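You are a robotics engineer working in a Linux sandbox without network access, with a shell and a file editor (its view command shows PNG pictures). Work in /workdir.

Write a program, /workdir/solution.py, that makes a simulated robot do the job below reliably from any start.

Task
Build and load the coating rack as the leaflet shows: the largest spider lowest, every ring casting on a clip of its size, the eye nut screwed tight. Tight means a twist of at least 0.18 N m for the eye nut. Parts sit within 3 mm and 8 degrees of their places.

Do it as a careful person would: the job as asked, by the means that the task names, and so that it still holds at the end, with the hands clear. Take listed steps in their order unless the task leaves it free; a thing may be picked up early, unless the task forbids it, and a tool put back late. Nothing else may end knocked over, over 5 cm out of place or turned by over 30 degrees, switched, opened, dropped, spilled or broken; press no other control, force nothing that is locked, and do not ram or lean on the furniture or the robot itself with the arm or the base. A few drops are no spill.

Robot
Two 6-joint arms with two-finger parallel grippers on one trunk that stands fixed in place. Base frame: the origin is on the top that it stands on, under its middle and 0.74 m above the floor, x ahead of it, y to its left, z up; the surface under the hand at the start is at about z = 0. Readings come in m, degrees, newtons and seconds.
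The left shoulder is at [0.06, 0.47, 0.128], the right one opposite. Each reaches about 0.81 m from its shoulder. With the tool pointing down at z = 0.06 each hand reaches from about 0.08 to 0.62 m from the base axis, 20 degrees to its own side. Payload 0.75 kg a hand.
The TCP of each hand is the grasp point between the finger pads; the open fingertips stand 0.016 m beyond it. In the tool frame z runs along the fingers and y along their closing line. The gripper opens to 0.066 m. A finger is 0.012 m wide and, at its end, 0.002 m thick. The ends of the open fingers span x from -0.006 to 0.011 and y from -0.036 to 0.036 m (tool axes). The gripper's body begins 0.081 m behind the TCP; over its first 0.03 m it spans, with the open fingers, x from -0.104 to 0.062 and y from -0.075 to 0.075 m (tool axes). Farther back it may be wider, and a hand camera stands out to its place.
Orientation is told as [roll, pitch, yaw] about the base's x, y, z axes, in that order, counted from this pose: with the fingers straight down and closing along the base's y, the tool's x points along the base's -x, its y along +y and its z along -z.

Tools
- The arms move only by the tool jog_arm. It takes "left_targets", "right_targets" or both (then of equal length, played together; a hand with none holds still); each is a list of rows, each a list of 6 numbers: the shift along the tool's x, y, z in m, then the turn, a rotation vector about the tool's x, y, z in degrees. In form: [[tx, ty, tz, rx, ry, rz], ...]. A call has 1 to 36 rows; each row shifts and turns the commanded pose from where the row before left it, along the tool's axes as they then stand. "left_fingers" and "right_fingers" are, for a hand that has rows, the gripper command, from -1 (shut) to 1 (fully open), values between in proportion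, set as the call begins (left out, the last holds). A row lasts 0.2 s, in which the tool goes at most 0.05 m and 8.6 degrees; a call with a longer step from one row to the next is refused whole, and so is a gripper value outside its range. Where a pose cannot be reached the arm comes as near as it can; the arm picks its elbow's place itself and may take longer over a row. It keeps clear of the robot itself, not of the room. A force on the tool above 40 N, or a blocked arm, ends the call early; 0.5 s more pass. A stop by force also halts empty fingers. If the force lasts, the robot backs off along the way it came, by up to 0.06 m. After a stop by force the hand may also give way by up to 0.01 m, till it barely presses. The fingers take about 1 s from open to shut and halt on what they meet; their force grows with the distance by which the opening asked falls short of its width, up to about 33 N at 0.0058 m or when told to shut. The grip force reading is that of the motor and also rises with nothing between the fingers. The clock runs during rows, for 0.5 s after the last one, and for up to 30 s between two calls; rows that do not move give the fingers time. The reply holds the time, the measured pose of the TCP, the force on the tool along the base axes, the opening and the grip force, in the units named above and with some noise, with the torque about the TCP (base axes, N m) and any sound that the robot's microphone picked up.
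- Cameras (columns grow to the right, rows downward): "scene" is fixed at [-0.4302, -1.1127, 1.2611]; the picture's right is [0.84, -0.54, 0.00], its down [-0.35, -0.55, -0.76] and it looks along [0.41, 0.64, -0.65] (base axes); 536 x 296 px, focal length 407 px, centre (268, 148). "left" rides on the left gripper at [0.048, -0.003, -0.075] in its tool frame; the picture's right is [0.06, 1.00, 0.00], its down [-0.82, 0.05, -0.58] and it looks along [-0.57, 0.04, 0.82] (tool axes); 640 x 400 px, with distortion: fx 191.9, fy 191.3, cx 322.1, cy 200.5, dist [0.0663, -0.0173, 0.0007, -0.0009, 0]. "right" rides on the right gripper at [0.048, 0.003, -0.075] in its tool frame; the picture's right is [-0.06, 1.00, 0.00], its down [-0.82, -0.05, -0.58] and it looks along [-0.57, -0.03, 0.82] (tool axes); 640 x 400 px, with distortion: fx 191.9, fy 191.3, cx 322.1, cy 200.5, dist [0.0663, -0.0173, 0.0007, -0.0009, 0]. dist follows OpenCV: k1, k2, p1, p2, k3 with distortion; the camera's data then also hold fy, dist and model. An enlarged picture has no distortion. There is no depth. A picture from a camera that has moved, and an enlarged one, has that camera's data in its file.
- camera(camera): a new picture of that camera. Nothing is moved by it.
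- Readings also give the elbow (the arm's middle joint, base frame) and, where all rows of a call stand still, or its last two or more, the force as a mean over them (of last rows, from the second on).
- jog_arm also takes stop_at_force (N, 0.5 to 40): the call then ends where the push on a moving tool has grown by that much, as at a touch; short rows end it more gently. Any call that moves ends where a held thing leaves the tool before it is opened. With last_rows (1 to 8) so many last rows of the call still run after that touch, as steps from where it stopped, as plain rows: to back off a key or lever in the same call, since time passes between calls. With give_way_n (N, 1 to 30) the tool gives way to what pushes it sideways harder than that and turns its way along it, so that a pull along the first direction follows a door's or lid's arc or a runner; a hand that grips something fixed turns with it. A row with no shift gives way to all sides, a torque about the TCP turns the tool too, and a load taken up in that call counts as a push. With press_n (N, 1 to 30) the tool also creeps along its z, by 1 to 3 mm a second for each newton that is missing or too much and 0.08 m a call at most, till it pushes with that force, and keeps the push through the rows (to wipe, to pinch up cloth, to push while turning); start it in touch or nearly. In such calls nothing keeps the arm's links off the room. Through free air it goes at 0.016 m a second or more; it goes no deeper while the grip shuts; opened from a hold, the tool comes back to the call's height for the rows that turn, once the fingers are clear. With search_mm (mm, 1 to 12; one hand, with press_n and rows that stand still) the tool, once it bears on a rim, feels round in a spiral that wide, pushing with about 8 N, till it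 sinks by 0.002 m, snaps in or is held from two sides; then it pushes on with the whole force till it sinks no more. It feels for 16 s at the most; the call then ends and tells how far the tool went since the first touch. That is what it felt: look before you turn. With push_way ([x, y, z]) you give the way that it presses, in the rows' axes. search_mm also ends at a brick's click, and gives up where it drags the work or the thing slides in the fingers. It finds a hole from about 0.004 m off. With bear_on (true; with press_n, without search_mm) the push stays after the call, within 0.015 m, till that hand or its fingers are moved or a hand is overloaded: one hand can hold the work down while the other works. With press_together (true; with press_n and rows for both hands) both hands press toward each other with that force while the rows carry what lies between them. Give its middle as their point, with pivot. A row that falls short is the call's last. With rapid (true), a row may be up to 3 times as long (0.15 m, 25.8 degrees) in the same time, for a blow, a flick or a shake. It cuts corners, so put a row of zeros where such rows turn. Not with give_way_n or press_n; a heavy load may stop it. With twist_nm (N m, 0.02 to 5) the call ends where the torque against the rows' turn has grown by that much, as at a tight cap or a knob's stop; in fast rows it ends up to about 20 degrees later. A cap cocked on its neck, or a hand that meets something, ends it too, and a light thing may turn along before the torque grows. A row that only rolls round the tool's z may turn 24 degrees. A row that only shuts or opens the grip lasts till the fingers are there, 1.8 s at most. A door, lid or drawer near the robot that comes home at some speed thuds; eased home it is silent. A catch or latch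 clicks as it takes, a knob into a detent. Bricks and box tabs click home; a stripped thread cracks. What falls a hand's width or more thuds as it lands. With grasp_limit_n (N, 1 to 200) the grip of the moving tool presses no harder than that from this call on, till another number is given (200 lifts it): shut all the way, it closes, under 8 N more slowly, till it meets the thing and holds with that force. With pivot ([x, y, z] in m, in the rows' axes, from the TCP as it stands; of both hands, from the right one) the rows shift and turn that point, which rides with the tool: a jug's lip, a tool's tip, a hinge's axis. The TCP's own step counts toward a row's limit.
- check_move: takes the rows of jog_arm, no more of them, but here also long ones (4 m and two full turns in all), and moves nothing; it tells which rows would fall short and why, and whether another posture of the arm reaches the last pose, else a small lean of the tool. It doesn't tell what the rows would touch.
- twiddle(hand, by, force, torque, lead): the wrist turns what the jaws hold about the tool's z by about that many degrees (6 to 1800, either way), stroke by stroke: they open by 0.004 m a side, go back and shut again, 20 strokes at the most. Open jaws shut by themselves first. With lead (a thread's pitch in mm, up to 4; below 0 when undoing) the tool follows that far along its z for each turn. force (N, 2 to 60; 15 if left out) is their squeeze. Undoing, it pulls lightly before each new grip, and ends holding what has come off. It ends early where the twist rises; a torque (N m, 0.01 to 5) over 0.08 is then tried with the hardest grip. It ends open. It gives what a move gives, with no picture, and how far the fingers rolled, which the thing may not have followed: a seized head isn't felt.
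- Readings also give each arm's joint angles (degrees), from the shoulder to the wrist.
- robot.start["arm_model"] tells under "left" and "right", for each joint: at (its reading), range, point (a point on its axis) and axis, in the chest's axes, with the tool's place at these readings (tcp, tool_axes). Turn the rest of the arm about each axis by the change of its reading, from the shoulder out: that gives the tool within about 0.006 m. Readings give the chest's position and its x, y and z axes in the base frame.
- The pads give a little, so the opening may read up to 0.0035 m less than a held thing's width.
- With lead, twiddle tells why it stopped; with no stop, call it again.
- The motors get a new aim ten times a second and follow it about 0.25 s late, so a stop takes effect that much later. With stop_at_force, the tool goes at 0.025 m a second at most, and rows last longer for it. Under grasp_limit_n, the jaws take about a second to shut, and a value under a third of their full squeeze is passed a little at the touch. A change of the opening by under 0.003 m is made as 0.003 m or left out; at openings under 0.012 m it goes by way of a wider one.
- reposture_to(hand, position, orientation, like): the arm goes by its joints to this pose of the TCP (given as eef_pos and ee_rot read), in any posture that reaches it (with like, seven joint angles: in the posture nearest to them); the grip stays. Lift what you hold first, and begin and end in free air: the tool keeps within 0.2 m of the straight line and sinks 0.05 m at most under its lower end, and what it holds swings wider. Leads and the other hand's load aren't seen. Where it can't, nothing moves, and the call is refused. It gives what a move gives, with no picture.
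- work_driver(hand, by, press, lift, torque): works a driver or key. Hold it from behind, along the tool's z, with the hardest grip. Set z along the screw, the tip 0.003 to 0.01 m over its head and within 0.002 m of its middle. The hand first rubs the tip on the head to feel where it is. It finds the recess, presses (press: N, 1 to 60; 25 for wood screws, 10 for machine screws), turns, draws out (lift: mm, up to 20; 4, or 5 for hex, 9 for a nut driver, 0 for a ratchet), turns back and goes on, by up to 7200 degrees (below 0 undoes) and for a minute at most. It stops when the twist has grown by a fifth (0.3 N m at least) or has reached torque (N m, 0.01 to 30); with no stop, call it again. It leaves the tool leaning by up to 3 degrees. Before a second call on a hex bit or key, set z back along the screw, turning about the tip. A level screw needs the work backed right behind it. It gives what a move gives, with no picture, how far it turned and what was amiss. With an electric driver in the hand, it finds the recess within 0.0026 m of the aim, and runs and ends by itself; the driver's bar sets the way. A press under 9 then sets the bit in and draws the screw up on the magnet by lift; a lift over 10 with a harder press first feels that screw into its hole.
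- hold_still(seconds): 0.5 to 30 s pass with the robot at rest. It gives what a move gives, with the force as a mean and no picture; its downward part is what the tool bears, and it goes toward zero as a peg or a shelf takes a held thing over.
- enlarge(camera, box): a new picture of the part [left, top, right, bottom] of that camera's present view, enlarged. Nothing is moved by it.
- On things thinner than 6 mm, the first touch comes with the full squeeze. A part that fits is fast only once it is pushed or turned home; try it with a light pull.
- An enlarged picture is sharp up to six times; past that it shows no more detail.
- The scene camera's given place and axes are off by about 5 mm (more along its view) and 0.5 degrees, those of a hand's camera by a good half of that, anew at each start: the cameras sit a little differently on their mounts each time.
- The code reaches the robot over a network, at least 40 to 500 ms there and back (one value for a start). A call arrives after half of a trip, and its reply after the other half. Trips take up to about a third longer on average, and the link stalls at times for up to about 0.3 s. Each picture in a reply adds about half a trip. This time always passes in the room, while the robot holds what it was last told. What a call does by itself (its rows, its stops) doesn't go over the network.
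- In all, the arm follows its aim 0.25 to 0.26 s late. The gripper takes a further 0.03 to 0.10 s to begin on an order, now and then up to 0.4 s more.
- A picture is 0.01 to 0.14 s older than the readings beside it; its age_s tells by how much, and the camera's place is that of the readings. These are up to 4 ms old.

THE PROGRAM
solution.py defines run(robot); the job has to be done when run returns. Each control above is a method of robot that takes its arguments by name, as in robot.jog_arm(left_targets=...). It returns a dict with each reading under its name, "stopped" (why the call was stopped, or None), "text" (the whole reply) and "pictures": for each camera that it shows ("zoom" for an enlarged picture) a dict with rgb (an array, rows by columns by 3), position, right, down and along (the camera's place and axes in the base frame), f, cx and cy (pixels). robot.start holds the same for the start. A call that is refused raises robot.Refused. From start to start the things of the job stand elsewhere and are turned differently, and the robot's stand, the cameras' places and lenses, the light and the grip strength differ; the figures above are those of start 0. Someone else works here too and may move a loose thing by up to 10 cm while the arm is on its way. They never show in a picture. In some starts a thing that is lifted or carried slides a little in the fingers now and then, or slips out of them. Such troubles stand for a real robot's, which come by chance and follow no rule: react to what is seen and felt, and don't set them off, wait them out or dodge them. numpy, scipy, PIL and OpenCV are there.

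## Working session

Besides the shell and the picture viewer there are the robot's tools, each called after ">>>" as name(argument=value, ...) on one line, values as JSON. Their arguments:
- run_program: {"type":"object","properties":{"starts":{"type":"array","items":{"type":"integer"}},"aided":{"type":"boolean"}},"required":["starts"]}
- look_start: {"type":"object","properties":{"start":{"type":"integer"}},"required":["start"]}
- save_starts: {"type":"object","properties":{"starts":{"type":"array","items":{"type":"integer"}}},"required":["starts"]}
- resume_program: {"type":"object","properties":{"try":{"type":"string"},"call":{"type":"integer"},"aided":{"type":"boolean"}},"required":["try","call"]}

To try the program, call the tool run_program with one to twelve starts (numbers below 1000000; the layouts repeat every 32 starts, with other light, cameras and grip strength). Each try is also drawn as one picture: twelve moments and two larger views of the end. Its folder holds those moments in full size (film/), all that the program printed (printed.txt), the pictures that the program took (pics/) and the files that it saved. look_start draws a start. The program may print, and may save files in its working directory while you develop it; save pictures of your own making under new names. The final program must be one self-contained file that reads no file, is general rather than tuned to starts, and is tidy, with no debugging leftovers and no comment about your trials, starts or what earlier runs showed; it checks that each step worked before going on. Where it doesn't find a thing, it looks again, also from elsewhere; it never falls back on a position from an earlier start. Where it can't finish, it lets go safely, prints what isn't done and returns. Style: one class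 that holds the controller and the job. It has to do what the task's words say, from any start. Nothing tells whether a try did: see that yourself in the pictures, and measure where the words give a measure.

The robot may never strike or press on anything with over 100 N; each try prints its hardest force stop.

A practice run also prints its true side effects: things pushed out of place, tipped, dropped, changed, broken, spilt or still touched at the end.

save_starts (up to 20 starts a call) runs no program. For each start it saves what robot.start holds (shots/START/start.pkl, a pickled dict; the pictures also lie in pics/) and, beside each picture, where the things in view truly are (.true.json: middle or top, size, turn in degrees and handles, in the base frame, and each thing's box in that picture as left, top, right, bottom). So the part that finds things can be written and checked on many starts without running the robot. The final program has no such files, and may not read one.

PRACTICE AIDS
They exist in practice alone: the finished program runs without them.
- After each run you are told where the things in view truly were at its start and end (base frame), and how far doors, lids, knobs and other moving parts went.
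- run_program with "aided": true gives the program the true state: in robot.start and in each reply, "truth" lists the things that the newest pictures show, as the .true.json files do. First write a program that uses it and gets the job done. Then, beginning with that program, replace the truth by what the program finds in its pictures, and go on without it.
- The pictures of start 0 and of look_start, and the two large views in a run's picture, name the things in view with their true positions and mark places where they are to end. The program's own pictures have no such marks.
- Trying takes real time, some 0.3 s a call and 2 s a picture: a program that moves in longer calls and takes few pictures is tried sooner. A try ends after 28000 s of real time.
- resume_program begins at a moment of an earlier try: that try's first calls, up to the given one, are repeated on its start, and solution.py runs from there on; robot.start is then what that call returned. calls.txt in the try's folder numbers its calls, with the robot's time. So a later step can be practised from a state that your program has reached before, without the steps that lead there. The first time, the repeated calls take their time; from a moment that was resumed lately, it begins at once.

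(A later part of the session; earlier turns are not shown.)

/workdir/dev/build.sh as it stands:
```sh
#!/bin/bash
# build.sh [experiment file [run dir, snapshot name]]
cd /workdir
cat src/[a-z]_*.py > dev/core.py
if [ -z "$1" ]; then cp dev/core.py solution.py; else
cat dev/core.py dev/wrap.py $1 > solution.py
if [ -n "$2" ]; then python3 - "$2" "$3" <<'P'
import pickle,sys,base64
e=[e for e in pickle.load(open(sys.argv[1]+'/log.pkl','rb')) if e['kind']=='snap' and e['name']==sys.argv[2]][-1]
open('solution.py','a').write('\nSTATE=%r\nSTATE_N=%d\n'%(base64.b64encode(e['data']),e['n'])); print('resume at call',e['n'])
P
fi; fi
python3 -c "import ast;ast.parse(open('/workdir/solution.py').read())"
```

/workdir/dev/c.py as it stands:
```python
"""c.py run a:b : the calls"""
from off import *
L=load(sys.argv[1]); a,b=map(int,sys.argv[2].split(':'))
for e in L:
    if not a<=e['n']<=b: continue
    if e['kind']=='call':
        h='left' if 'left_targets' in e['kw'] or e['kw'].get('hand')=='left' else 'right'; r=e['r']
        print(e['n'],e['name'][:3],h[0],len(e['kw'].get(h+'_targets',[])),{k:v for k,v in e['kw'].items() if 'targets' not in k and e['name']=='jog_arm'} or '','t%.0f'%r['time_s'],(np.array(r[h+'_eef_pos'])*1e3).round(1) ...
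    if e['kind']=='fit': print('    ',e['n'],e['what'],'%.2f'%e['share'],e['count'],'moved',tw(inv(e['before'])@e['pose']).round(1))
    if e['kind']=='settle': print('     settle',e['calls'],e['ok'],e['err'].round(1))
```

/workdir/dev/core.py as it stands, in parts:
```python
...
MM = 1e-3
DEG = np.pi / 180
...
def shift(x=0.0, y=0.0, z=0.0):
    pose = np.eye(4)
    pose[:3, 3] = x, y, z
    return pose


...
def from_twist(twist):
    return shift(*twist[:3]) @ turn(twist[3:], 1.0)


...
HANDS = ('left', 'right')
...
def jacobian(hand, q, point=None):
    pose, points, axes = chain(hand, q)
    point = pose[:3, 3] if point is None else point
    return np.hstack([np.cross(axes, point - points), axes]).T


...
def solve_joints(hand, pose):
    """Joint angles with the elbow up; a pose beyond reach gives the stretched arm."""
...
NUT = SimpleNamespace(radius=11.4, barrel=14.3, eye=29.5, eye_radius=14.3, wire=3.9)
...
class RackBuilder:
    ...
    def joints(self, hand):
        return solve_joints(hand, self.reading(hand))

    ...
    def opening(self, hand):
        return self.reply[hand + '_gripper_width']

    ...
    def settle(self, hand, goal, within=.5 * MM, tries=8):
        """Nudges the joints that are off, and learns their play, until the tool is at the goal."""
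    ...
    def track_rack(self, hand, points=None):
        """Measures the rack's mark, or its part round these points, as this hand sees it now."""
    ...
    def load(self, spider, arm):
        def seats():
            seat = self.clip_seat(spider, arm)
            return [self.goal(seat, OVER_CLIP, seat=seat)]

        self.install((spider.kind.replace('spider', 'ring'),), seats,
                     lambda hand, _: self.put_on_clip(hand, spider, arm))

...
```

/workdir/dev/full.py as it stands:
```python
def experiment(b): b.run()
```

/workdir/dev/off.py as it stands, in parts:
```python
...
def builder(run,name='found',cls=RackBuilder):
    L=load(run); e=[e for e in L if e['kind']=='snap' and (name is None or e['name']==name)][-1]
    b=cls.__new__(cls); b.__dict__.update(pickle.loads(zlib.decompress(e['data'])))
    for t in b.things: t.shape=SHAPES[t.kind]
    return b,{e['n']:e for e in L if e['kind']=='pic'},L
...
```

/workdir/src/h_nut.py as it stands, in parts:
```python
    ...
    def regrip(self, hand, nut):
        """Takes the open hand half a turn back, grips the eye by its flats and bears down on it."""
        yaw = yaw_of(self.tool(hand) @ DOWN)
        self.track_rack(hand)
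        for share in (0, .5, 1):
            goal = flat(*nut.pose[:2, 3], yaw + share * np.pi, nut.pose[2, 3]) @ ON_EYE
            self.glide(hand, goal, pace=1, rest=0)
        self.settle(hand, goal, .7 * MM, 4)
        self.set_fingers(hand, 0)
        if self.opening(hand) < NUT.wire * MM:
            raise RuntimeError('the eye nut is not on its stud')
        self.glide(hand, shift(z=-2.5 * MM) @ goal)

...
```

```bash
cd /workdir && python3 dev/c.py 029_start11 715:877 | cut -c1-170 | awk 'NR<45 || NR>85'
```

```text
715 jog l 4  t1339 [272.9 157.9  34.1] [-0.5, 0.1, 109.7] F [0.8, -2.1, -0.2] T [0.0, -0.01, 0.03] w 0.0365 0.1 
     settle 1 True [-0.   0.5  1.  -0.3 -0.3 -0.4]
     716 nut 0.85 39 moved [ 0.2  0.  -0.2 -0.6 -0.  -1.5]
717 jog l 5  t1341 [272.  157.8  20.1] [-1.3, 0.3, 107.6] F [0.8, -0.3, 0.2] T [0.05, 0.01, 0.05] w 0.0365 0.0 
718 jog l 4  t1342 [273.7 158.   22. ] [-1.3, 0.5, 108.0] F [0.1, -0.6, -0.8] T [-0.03, -0.02, 0.0] w 0.0365 0.1 
719 jog l 4  t1344 [272.7 156.7  22.9] [-1.3, 0.6, 108.1] F [1.2, -1.3, -1.2] T [-0.02, 0.0, 0.02] w 0.0365 0.1 
720 jog l 4  t1345 [273.4 158.4  23.3] [-1.3, 0.4, 107.6] F [1.2, -1.3, -1.0] T [-0.04, -0.08, -0.02] w 0.0365 0.2 
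     settle 3 True [-0.2 -0.5 -0.4 -0.  -0.   0.1]
721 jog l 2 {'left_fingers': -1.0} t1347 [274.2 159.   23.4] [-1.6, 0.3, 108.1] F [1.0, -1.8, 0.3] T [-0.02, -0.05, 0.02] w 0.0211 28.1 
722 jog l 7  t1349 [274.  159.1  56.9] [-1.5, 0.2, 108.2] F [0.3, 0.0, -2.1] T [-0.04, -0.07, 0.01] w 0.0211 28.2 
723 jog l 26  t1355 [310.    7.1 182. ] [-1.7, 0.1, 93.6] F [2.4, -5.1, 0.3] T [0.12, 0.0, 0.01] w 0.0211 28.0 
     724 small spider 0.86 85 moved [ 0.3  1.2 -0.8  0.5 -0.1 -0. ]
725 jog l 5  t1357 [311.    8.1 173. ] [-1.6, 0.1, 93.6] F [2.9, -5.3, 1.2] T [0.04, 0.02, 0.0] w 0.0211 28.2 
726 jog l 4  t1358 [309.4   9.5 173.7] [-1.5, -0.1, 93.5] F [0.5, -0.8, -1.6] T [-0.08, -0.06, -0.01] w 0.0211 28.1 
727 jog l 4  t1360 [310.9   8.2 176. ] [-2.0, 0.4, 93.5] F [2.2, -4.3, -0.7] T [0.07, 0.02, -0.01] w 0.0211 27.6 
728 jog l 4  t1361 [309.3   9.6 175.9] [-1.7, 0.1, 93.5] F [0.7, -2.9, -0.5] T [-0.01, 0.0, 0.01] w 0.0211 27.6 
729 jog l 4  t1362 [310.4   7.6 173.3] [-1.8, 0.4, 93.7] F [0.6, 0.3, 0.7] T [0.08, 0.04, 0.0] w 0.0211 27.2 
730 jog l 4  t1364 [309.3   9.9 173.4] [-1.5, -0.2, 93.7] F [0.4, -1.5, -1.3] T [-0.06, 0.0, 0.03] w 0.0211 27.3 
731 jog l 4  t1365 [309.6   9.  176.4] [-1.6, 0.1, 93.3] F [1.0, -1.6, -1.6] T [0.05, 0.05, 0.01] w 0.0211 27.9 
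732 jog l 4  t1367 [309.5   9.  175. ] [-1.6, 0.1, 93.2] F [-1.1, 2.0, -1.2] T [-0.03, -0.01, -0.01] w 0.0211 27.7 
     settle 7 True [ 0.4  0.2 -0.4 -0.1  0.1  0.2]
733 jog l 5  t1368 [309.5   8.7 163.7] [-1.5, -0.1, 93.4] F [2.0, -5.8, -1.6] T [0.05, -0.02, -0.02] w 0.0211 28.2 
734 jog l 5  t1370 [309.7   8.9 163.8] [-1.6, 0.3, 93.3] F [2.1, -5.2, 1.7] T [0.05, 0.03, 0.05] w 0.0211 27.7 
735 jog l 3  t1371 [309.6   9.1 164. ] [-1.6, 0.4, 97.8] F [1.8, -2.5, -1.1] T [-0.06, 0.0, -0.01] w 0.0211 28.3 
736 jog l 5  t1373 [309.8   8.7 163.7] [-1.9, -0.1, 78.3] F [2.0, -4.8, 0.3] T [0.11, 0.07, -0.01] w 0.0211 27.3 
737 jog l 5  t1375 [309.9   8.8 163.7] [-1.7, -0.7, 58.5] F [2.2, -4.6, -4.7] T [0.0, 0.02, 0.05] w 0.0211 27.9 
738 jog l 5  t1376 [309.9   8.9 163.7] [-1.3, -1.2, 38.5] F [1.8, -3.9, -4.4] T [-0.01, -0.01, 0.04] w 0.0211 27.8 
739 jog l 5  t1378 [309.7   8.8 163.7] [-0.9, -1.6, 18.4] F [2.9, -3.3, -3.5] T [0.02, 0.01, 0.08] w 0.0211 28.4 
740 jog l 5  t1380 [309.4   8.7 163.7] [-0.3, -1.7, -1.5] F [0.5, -1.5, -9.5] T [-0.14, -0.07, 0.05] w 0.0211 28.5 
741 jog l 5  t1381 [309.1   8.4 163.6] [0.3, -1.7, -21.8] F [2.5, -5.5, -1.4] T [0.03, 0.08, 0.05] w 0.0211 27.7 
742 jog l 5  t1383 [308.6   8.  163.4] [0.8, -1.6, -42.0] F [0.7, -2.8, -8.3] T [-0.12, 0.0, 0.03] w 0.0211 27.5 
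743 jog l 5  t1384 [308.    7.9 163.4] [1.3, -1.1, -61.8] F [1.1, -2.0, -7.9] T [-0.14, -0.04, 0.05] w 0.0211 28.8 
744 jog l 5  t1386 [307.5   7.7 163.4] [1.7, -0.6, -81.8] F [0.1, -5.1, -4.4] T [-0.04, 0.12, 0.04] w 0.0211 27.8 
745 jog l 5  t1388 [306.9   7.8 163.3] [1.7, 0.1, -102.1] F [0.0, -3.7, -4.6] T [0.01, -0.02, 0.07] w 0.0211 28.0 
746 jog l 5  t1389 [306.4   8.  163.3] [1.4, 0.7, -121.9] F [-0.4, -2.9, -4.1] T [-0.1, -0.09, 0.02] w 0.0211 27.9 
747 jog l 5  t1391 [306.2   8.5 163.3] [1.1, 1.2, -142.1] F [-0.5, -4.1, 0.2] T [0.06, 0.09, 0.03] w 0.0211 28.4 
748 jog l 5  t1393 [306.3   8.9 163.3] [0.5, 1.4, -162.1] F [-2.6, 2.3, -11.7] T [-0.08, -0.07, 0.0] w 0.0211 28.0 
749 jog l 5  t1394 [306.7   9.5 163.1] [0.0, 1.6, 178.0] F [0.2, -1.4, -2.3] T [0.03, 0.09, 0.02] w 0.0211 27.8 
750 jog l 5  t1396 [307.1   9.9 163.1] [-0.6, 1.5, 157.9] F [-1.2, -0.3, -4.0] T [0.11, -0.05, 0.07] w 0.0211 27.5 
751 jog l 5  t1398 [307.6  10.1 163. ] [-1.2, 1.1, 138.2] F [-0.4, -0.3, -5.5] T [0.1, -0.05, 0.07] w 0.0211 28.0 
752 jog l 2 {'left_fingers': 0.5757575757575757} t1399 [308.5  10.7 163.3] [-1.1, 1.2, 138.1] F [1.1, -1.6, 0.1] T [0.09, 0.04, 0.0] w 0.0521 0.1 
     753 small spider 0.80 72 moved [-1.6  2.5 -0.8  0.1  0.2 -2.9]
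754 jog l 2  t1400 [308.1   9.8 178.8] [-0.9, 1.1, 138.1] F [-2.3, 4.1, -1.4] T [-0.02, -0.02, 0.01] w 0.0521 0.1 
755 jog l 17  t1404 [308.    9.7 182.5] [1.1, 0.8, -131.9] F [-1.9, 3.2, -1.0] T [-0.02, -0.02, -0.01] w 0.0521 0.0 
     settle 4 True [ 0.3  0.3  2.4 -0.1  0.5  0.1]
795 jog l 2 {'left_fingers': -1.0} t1477 [306.1  12.4 177.9] [0.9, -0.5, -42.1] F [0.8, -3.0, -3.6] T [-0.12, -0.04, 0.03] w 0.007 28.5 
796 jog l 5  t1479 [306.1  12.4 177.9] [1.0, -0.7, -42.0] F [2.2, -5.5, -0.2] T [0.06, 0.13, -0.07] w 0.007 27.8 
797 jog l 5  t1481 [306.5  12.9 177.9] [1.1, -0.8, -61.5] F [2.2, -4.7, 1.4] T [0.12, 0.07, 0.03] w 0.007 27.6 
798 jog l 5  t1482 [306.9  12.9 177.7] [1.4, -0.4, -81.3] F [0.3, 0.4, -4.7] T [-0.15, -0.08, 0.05] w 0.007 27.7 
799 jog l 5  t1484 [307.2  13.1 177.7] [1.5, 0.1, -101.4] F [1.6, -1.8, -3.2] T [-0.13, -0.04, 0.02] w 0.007 28.0 
800 jog l 5  t1486 [308.1  13.3 177.9] [1.3, 0.6, -121.2] F [0.6, -0.6, -4.6] T [-0.13, -0.01, 0.0] w 0.007 27.5 
801 jog l 5  t1487 [308.5  13.4 177.6] [1.1, 1.0, -141.1] F [1.8, -1.9, -2.9] T [-0.07, -0.01, 0.05] w 0.007 28.2 
802 jog l 5  t1489 [308.4  14.  177.6] [0.5, 1.4, -160.8] F [1.5, -2.6, -0.3] T [-0.01, 0.09, 0.05] w 0.007 28.3 
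803 jog l 5  t1491 [308.4  13.5 177.6] [0.1, 1.5, 178.8] F [2.6, -3.6, -1.7] T [-0.04, 0.03, 0.05] w 0.007 27.8 
804 jog l 5  t1492 [307.8  13.  177.5] [-0.3, 1.4, 158.8] F [2.1, -5.3, -1.1] T [-0.05, -0.03, 0.04] w 0.007 27.5 
805 jog l 5  t1494 [306.5  13.  177.5] [-0.8, 1.1, 138.5] F [2.1, -4.6, -1.9] T [0.07, -0.06, 0.09] w 0.0067 27.7 
806 jog l 2 {'left_fingers': 0.5757575757575757} t1496 [306.7  13.6 179.1] [-0.8, 1.1, 138.1] F [1.2, -1.3, 0.2] T [0.05, 0.02, -0.01] w 0.0524 0.1 
     807 small spider 0.83 77 moved [-3.3  2.7 -0.8 -0.4  0.2 -4.2]
808 jog l 2  t1497 [304.7  15.4 182.6] [-0.7, 1.4, 138.1] F [3.2, -5.1, 1.0] T [0.08, 0.04, 0.04] w 0.0524 0.1 
809 jog l 16  t1501 [304.2  15.7 184.6] [1.4, 0.7, -132.1] F [0.1, -1.3, -0.3] T [0.07, 0.0, -0.02] w 0.0524 0.1 
810 jog l 17  t1505 [303.7  16.6 182.8] [0.9, -1.1, -42.0] F [-1.5, 3.0, -1.6] T [-0.04, -0.01, -0.01] w 0.0524 0.2 
811 jog l 4  t1506 [303.7  15.6 179.9] [0.9, -1.0, -42.3] F [0.7, -0.5, 1.9] T [0.12, 0.01, -0.03] w 0.0524 0.0 
812 jog l 4  t1508 [303.6  16.  179.1] [0.9, -0.7, -42.1] F [0.3, 0.0, 0.5] T [0.02, 0.04, -0.03] w 0.0524 0.1 
813 jog l 4  t1509 [303.8  15.8 180.3] [0.9, -0.9, -42.4] F [-0.5, 0.3, -2.3] T [-0.02, -0.03, 0.03] w 0.0524 0.1 
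814 jog l 4  t1510 [304.   15.2 179.2] [0.8, -1.0, -42.2] F [-0.6, -1.0, 0.6] T [-0.05, -0.01, 0.01] w 0.0524 0.0 
     settle 4 True [-0.2 -0.  -0.1  0.1  0.1  0.3]
815 jog l 2 {'left_fingers': -1.0} t1512 [303.8  14.  178.9] [0.6, -1.3, -42.1] F [2.1, -3.3, -0.3] T [0.04, -0.01, 0.0] w 0.0051 28.4 
816 jog l 5  t1514 [303.8  14.  178.9] [0.5, -1.3, -42.1] F [3.4, -7.2, 0.6] T [0.08, 0.01, 0.0] w 0.0049 27.7 
817 jog l 4  t1515 [303.8  14.  178.9] [0.7, -1.3, -49.5] F [1.8, -4.4, -6.3] T [-0.18, -0.12, 0.03] w 0.0049 27.9 
818 jog l 4  t1517 [303.7  14.1 178.9] [0.9, -1.2, -57.7] F [1.8, -4.3, -7.4] T [-0.2, -0.07, 0.05] w 0.0049 27.5 
819 jog l 4  t1518 [303.2  15.1 179.1] [1.0, -0.8, -65.6] F [0.5, -2.7, -8.3] T [-0.2, -0.07, 0.02] w 0.0049 27.6 
820 jog l 4  t1520 [303.2  15.1 179.1] [1.3, -0.8, -73.7] F [2.2, -4.2, -2.4] T [0.02, 0.02, 0.06] w 0.0049 27.9 
821 jog l 4  t1521 [303.2  15.1 179.1] [1.4, -0.7, -81.6] F [2.3, -4.3, -2.8] T [0.03, 0.03, 0.04] w 0.0049 27.8 
822 jog l 4  t1522 [302.9  15.5 179. ] [1.4, -0.4, -89.8] F [1.2, -4.1, -4.6] T [-0.03, 0.04, -0.01] w 0.0049 28.2 
823 jog l 4  t1524 [302.9  15.5 179. ] [1.4, -0.2, -97.9] F [1.8, -4.0, -5.3] T [0.0, 0.03, 0.02] w 0.0049 28.1 
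824 jog l 4  t1525 [302.9  15.6 179. ] [1.4, 0.0, -105.7] F [1.3, -4.4, -4.8] T [-0.03, 0.06, 0.06] w 0.0049 28.4 
825 jog l 4  t1527 [302.8  15.6 178.9] [1.4, 0.2, -113.7] F [0.8, -3.3, -5.4] T [-0.03, 0.05, 0.01] w 0.0049 28.3 
826 jog l 4  t1528 [302.8  15.6 178.9] [1.4, 0.3, -121.7] F [2.0, -4.5, -4.2] T [0.0, 0.02, 0.03] w 0.0049 27.7 
827 jog l 4  t1530 [302.8  15.6 178.9] [1.3, 0.5, -129.7] F [0.6, -3.2, -4.8] T [0.01, 0.05, 0.02] w 0.0049 28.4 
828 jog l 4  t1531 [302.8  15.6 178.9] [1.2, 0.7, -137.7] F [0.8, -4.7, -5.4] T [0.0, 0.09, 0.01] w 0.0049 28.1 
829 jog l 4  t1533 [302.8  15.6 178.8] [1.2, 0.9, -145.8] F [1.6, -2.7, -4.9] T [0.01, 0.05, 0.03] w 0.0049 28.1 
830 jog l 4  t1534 [302.3  17.5 178.8] [0.5, 1.0, -153.7] F [-1.4, 0.2, -4.4] T [-0.01, 0.17, 0.02] w 0.0049 28.2 
831 jog l 4  t1535 [302.3  17.5 178.8] [0.3, 1.2, -161.4] F [-2.4, 2.2, -9.3] T [-0.13, 0.15, 0.06] w 0.0049 27.6 
832 jog l 4  t1537 [302.3  17.5 178.7] [0.3, 1.3, -169.7] F [-0.4, -0.4, 0.8] T [0.12, 0.05, 0.04] w 0.0049 27.5 
833 jog l 4  t1538 [302.1  17.9 178.7] [0.0, 1.2, -177.7] F [-0.2, 0.1, -8.5] T [0.13, 0.09, 0.03] w 0.0049 28.0 
834 jog l 4  t1540 [302.3  17.8 178.7] [-0.2, 1.2, 174.6] F [-0.8, 1.5, -3.1] T [0.09, 0.13, 0.05] w 0.0049 28.3 
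835 jog l 4  t1541 [302.5  17.7 178.7] [-0.3, 1.3, 166.3] F [-0.3, 0.4, -3.1] T [0.02, 0.02, 0.02] w 0.0049 28.1 
836 jog l 4  t1543 [302.5  17.7 178.7] [-0.6, 1.2, 158.3] F [-1.7, 2.6, -7.3] T [0.03, 0.0, 0.06] w 0.0049 28.1 
837 jog l 4  t1544 [302.5  17.8 178.7] [-0.6, 1.0, 150.4] F [-2.2, 2.7, -7.8] T [0.05, 0.04, 0.02] w 0.0049 27.9 
838 jog l 4  t1546 [302.6  17.8 178.6] [-0.8, 0.9, 142.5] F [-1.2, 1.3, -6.7] T [0.08, 0.12, 0.04] w 0.0046 27.9 
839 jog l 3  t1547 [302.6  17.8 178.6] [-0.9, 0.8, 137.8] F [-1.1, 3.9, -8.4] T [0.04, -0.04, 0.01] w 0.0046 28.1 
840 jog l 2 {'left_fingers': 0.5757575757575757} t1548 [303.2  16.8 181. ] [-0.7, 1.3, 137.8] F [0.2, -1.5, 0.4] T [0.03, 0.03, -0.04] w 0.0524 0.0 
     841 small spider 0.76 73 moved [-1.7  3.9 -1.  -0.5  0.2 -3. ]
842 jog l 2  t1550 [302.   19.3 181.6] [-0.8, 1.1, 137.8] F [2.1, -4.1, 0.2] T [0.04, 0.03, -0.01] w 0.0524 0.1 
843 jog l 16  t1554 [301.6  19.9 180.6] [0.9, 0.8, -132.4] F [-0.9, 1.2, -1.0] T [-0.03, 0.01, -0.03] w 0.0524 0.0 
844 jog l 17  t1558 [302.2  19.4 182.6] [0.8, -1.2, -42.3] F [1.1, -1.9, 0.1] T [0.05, 0.02, 0.03] w 0.0524 0.1 
845 jog l 4  t1559 [302.1  18.6 177.4] [0.9, -0.8, -42.3] F [-1.2, 0.8, 1.4] T [0.0, -0.01, 0.01] w 0.0524 0.1 
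846 jog l 4  t1560 [303.5  20.  180.5] [1.0, -1.0, -42.3] F [2.1, -4.6, 0.8] T [0.04, 0.06, -0.01] w 0.0524 0.0 
847 jog l 4  t1562 [302.   19.1 180.7] [0.6, -1.0, -42.4] F [2.6, -4.9, 1.7] T [0.05, 0.0, -0.01] w 0.0524 0.0 
848 jog l 4  t1563 [301.3  19.  180.1] [0.9, -1.1, -42.7] F [0.9, -1.3, 1.4] T [0.03, 0.02, -0.02] w 0.0524 0.1 
     settle 4 True [ 0.5 -1.1 -1.6 -0.  -0.   0.5]
849 jog l 2 {'left_fingers': -1.0} t1565 [300.9  19.4 180.1] [1.0, -1.0, -42.7] F [-0.2, -0.9, 4.5] T [0.09, 0.04, 0.03] w 0.0067 28.5 
850 jog l 5  t1567 [301.   19.4 180.1] [0.7, -1.0, -42.6] F [0.3, -1.2, 4.8] T [0.18, 0.06, 0.02] w 0.0067 28.0 
851 jog l 4  t1568 [301.3  19.3 180. ] [0.8, -1.1, -49.6] F [-0.5, 0.5, 2.2] T [0.05, 0.05, 0.05] w 0.0067 27.7 
852 jog l 4  t1570 [301.5  19.5 180. ] [1.0, -1.0, -57.6] F [-0.1, -0.9, 2.4] T [0.1, 0.08, 0.0] w 0.0067 28.0 
853 jog l 4  t1571 [301.8  19.7 179.9] [1.0, -0.9, -65.7] F [-0.1, 0.4, -0.6] T [0.03, -0.03, 0.05] w 0.0067 27.6 
854 jog l 4  t1572 [302.2  19.9 179.9] [1.2, -0.8, -73.6] F [-0.1, -1.2, 4.5] T [0.1, 0.11, 0.01] w 0.0067 28.3 
855 jog l 4  t1574 [302.5  19.9 179.9] [1.3, -0.6, -81.7] F [-0.3, -0.8, -0.5] T [0.05, -0.02, 0.05] w 0.0067 28.2 
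856 jog l 4  t1575 [302.7  19.9 179.9] [1.4, -0.5, -89.3] F [0.2, 0.7, -2.2] T [-0.08, 0.03, 0.02] w 0.0067 28.1 
857 jog l 4  t1577 [302.7  20.1 179.9] [1.4, -0.3, -97.6] F [0.3, -2.1, 1.0] T [0.11, 0.0, 0.1] w 0.0067 28.2 
858 jog l 4  t1578 [302.9  20.1 179.9] [1.5, -0.1, -105.3] F [-0.3, -1.7, -2.0] T [-0.03, 0.11, 0.07] w 0.0067 27.8 
859 jog l 4  t1580 [303.2  20.2 179.8] [1.5, 0.1, -113.4] F [1.0, -3.2, 0.9] T [0.07, 0.03, 0.11] w 0.0067 28.7 
860 jog l 4  t1581 [303.6  20.2 179.6] [1.5, 0.3, -121.0] F [0.3, 0.0, -5.2] T [-0.09, 0.11, 0.12] w 0.0067 28.0 
861 jog l 4  t1583 [303.5  20.3 179.6] [1.4, 0.5, -128.4] F [1.2, -0.8, -2.3] T [0.0, 0.18, 0.15] w 0.007 28.5 
862 jog l 3  t1584 [303.6  20.4 179.6] [1.3, 0.4, -130.8] F [1.1, -2.3, -2.3] T [0.14, 0.05, 0.18] w 0.007 27.7 
863 jog l 3  t1585 [303.6  20.3 179.6] [1.3, 0.6, -132.5] F [-1.5, -0.5, -5.2] T [-0.09, 0.15, 0.19] w 0.007 28.4 
864 jog l 3  t1586 [303.7  20.3 179.6] [1.3, 0.6, -134.4] F [0.3, -2.7, 2.8] T [0.14, 0.17, 0.17] w 0.007 27.5 
865 jog l 3  t1588 [303.7  20.3 179.6] [1.3, 0.7, -136.2] F [-0.3, 0.2, -5.8] T [-0.13, 0.16, 0.21] w 0.007 27.6 
866 jog l 3  t1589 [303.8  20.3 179.5] [1.3, 0.7, -138.3] F [1.4, -3.4, 0.4] T [0.22, 0.06, 0.23] w 0.007 28.0 
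867 jog l 3  t1590 [303.7  20.3 179.6] [1.3, 0.8, -140.3] F [-0.5, -0.4, -4.9] T [-0.08, 0.17, 0.25] w 0.007 28.4 
868 jog l 3  t1591 [303.7  20.3 179.5] [1.2, 0.7, -142.3] F [1.1, -2.5, -0.6] T [0.23, 0.06, 0.26] w 0.007 27.9 
869 jog l 3  t1593 [303.5  20.4 179.5] [1.1, 0.8, -144.1] F [-0.5, -0.2, -4.6] T [-0.06, 0.15, 0.26] w 0.007 27.9 
870 jog l 3  t1594 [303.6  20.3 179.5] [1.2, 0.9, -145.7] F [1.2, -2.7, 2.6] T [0.13, 0.14, 0.31] w 0.007 27.9 
871 jog l 3  t1595 [303.7  20.3 179.5] [1.2, 0.9, -147.7] F [0.5, -3.3, 2.5] T [0.16, 0.21, 0.29] w 0.007 28.1 
872 jog l 2 {'left_fingers': 0.5757575757575757} t1597 [303.8  19.9 179.2] [1.3, 0.9, -147.7] F [1.3, -2.6, 1.3] T [0.06, -0.01, -0.03] w 0.0524 0.2 
873 jog l 8  t1599 [303.7  19.6 241.2] [0.8, 0.8, -147.5] F [-1.8, 4.3, -2.5] T [0.0, -0.04, 0.0] w 0.0524 0.0 
874 jog l 2 {'left_fingers': 0.5878787878787879} t1600 [303.7  19.6 241.2] [0.9, 0.8, -147.5] F [-3.6, 3.7, -1.0] T [-0.05, -0.05, 0.03] w 0.0524 0.0 
875 jog l 36  t1608 [253.  469.8 272.5] [1.2, -0.9, 2.4] F [2.0, -0.8, 1.5] T [0.0, 0.09, 0.01] w 0.0524 0.1 
876 jog l 5  t1610 [252.1 470.2 272.2] [1.3, -0.8, 2.5] F [-0.3, -0.2, -1.5] T [-0.02, -0.04, -0.03] w 0.0524 0.0 
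877 jog r 2 {'right_fingers': 0.5757575757575757} t1611 [ 248.8 -472.2  269.2] [-1.9, 0.4, -0.8] F [0.0, 0.9, 0.4] T [-0.02, 0.02, 0.02] w 0.0532 0.1 
```

View /workdir/runs/029_start11/film.png

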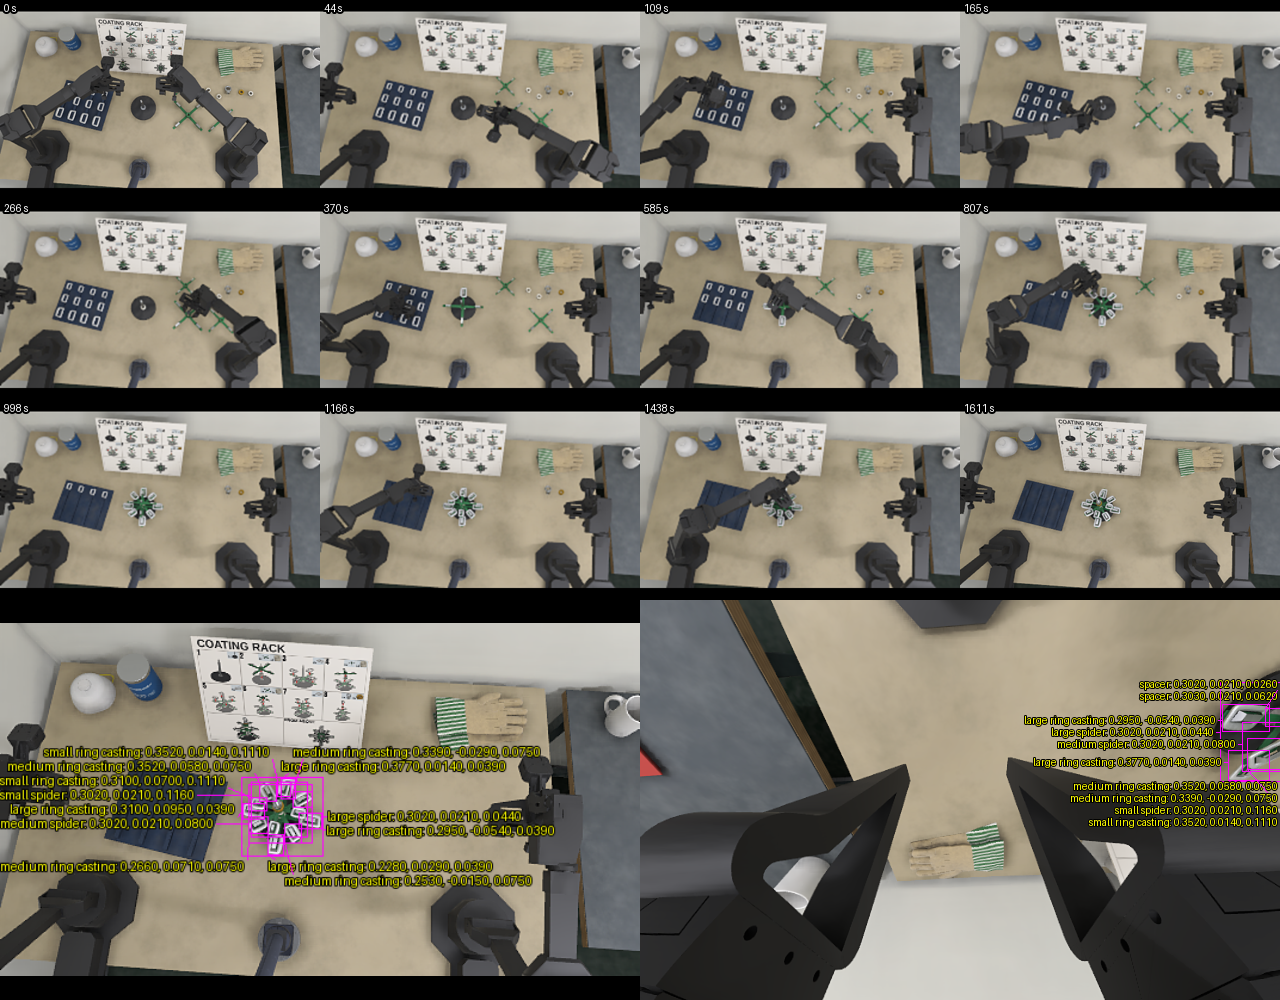

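```bash
cd /workdir && cat > dev/tr.py <<'P'
"""tr.py run a:b name : truth of a thing over the pictures"""
from off import *
L=load(sys.argv[1]); a,b=map(int,sys.argv[2].split(':')); last=None
for e in L:
    if e['kind']=='pic' and a<=e['n']<=b and e['truth']:
        s=[(t['name'],t.get('centre'),t['yaw'],t['tilt']) for t in e['truth'] if any(k in t['name'] for k in sys.argv[3:])]
        if s!=last: print(e['n'],s)
        last=s
P
python3 dev/tr.py 029_start11 690:877 spider nut; python3 - <<'P'
import sys; sys.path.insert(0,'/workdir/dev')
from off import *
# joint stiffness from reading force vs command offset
L=load('028_start11'); b,_,_=builder('028_start11','found')
aim={h:b.aim[h].copy() for h in HANDS}; n0=[e for e in L if e['kind']=='snap'][0]['n']; D={h:[] for h in HANDS}
for e in L:
    if e['kind']!='call' or e['n']<=n0: continue
    b.reply=e['r']
    if e['name']=='reposture_to': continue
    for h in HANDS:
        rows=e['kw'].get(h+'_targets')
        if rows:
            for r in rows: aim[h]=aim[h]@from_twist(np.r_[r[:3],np.array(r[3:])*DEG])
            q=b.joints(h); d=solve_joints(h,aim[h])-q
            if not any(rows[-1]): D[h].append((d,jacobian(h,q).T@np.r_[e['r'][h+'_wrist_force'],e['r'][h+'_torque']]))
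for h in HANDS:
    d=np.array([x[0] for x in D[h]]); t=np.array([x[1] for x in D[h]])
    for j in range(6):
        ok=np.abs(d[:,j])<3*DEG; A=np.c_[d[ok,j],np.ones(ok.sum())]; c=np.linalg.lstsq(A,t[ok,j],rcond=None)[0]
        print(h,j,ok.sum(),c,'res %.3f'%np.std(A@c-t[ok,j]),'sd %.3f'%np.std(t[ok,j]),'dsd %.2f'%(np.std(d[ok,j])/DEG))
P
```

```text
693 [('large spider', [0.31, 0.01, 0.044], -88.0, 0), ('medium spider', [0.31, 0.01, 0.08], -136.0, 0), ('small spider', [0.31, 0.01, 0.116], -89.0, 0)]
753 [('large spider', [0.309, 0.012, 0.044], -91.0, 0), ('medium spider', [0.309, 0.012, 0.08], -138.0, 0), ('small spider', [0.309, 0.012, 0.116], -92.0, 0)]
769 [('large spider', [0.309, 0.014, 0.044], -91.0, 0), ('medium spider', [0.309, 0.014, 0.08], -139.0, 0), ('small spider', [0.309, 0.014, 0.116], -92.0, 0)]
787 [('large spider', [0.308, 0.014, 0.044], -91.0, 0), ('medium spider', [0.308, 0.014, 0.08], -139.0, 0), ('small spider', [0.308, 0.014, 0.116], -93.0, 0)]
807 [('large spider', [0.305, 0.017, 0.044], -93.0, 0), ('medium spider', [0.305, 0.017, 0.08], -141.0, 0), ('small spider', [0.305, 0.017, 0.116], -95.0, 0)]
841 [('large spider', [0.303, 0.021, 0.044], -94.0, 0), ('medium spider', [0.303, 0.021, 0.08], -142.0, 0), ('small spider', [0.304, 0.021, 0.116], -96.0, 0)]
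left 0 428 [-11.58  -0.03] res 0.236 sd 0.239 dsd 0.16
left 1 424 [-36.3   -0.44] res 1.057 sd 1.143 dsd 0.69
left 2 425 [-0.65  0.07] res 0.874 sd 0.874 dsd 0.61
left 3 428 [0.01 0.01] res 0.107 sd 0.107 dsd 0.19
left 4 428 [ 0.68 -0.07] res 0.399 sd 0.399 dsd 0.51
left 5 428 [-3.24  0.  ] res 0.033 sd 0.037 dsd 0.31
right 0 268 [-1.64  0.  ] res 0.273 sd 0.273 dsd 0.23
right 1 258 [-13.55  -0.23] res 0.617 sd 0.648 dsd 0.83
right 2 268 [-24.57  -0.17] res 0.604 sd 0.683 dsd 0.74
right 3 268 [-0.93  0.  ] res 0.123 sd 0.123 dsd 0.30
right 4 268 [23.61 -0.08] res 0.406 sd 0.432 dsd 0.36
right 5 268 [0. 0.] res 0.021 sd 0.021 dsd 0.42
```

```bash
cd /workdir && python3 - <<'P'
def sub(f,a,b,n=1):
    s=open(f).read(); assert s.count(a)>=1,(f,a); open(f,'w').write(s.replace(a,b,n))
sub('src/h_nut.py',"""        self.track_rack(hand)
""","")
sub('src/h_nut.py',"self.settle(hand, goal, .7 * MM, 4)","self.settle(hand, goal, MM, 4)")
sub('src/h_nut.py',"if self.opening(hand) < NUT.wire * MM:","if self.opening(hand) < 2.5 * MM:")
sub('src/h_nut.py',"shift(z=-2.5 * MM) @ goal","shift(z=-5 * MM) @ goal")
P
dev/build.sh dev/full.py
```

```text
(no output)
```

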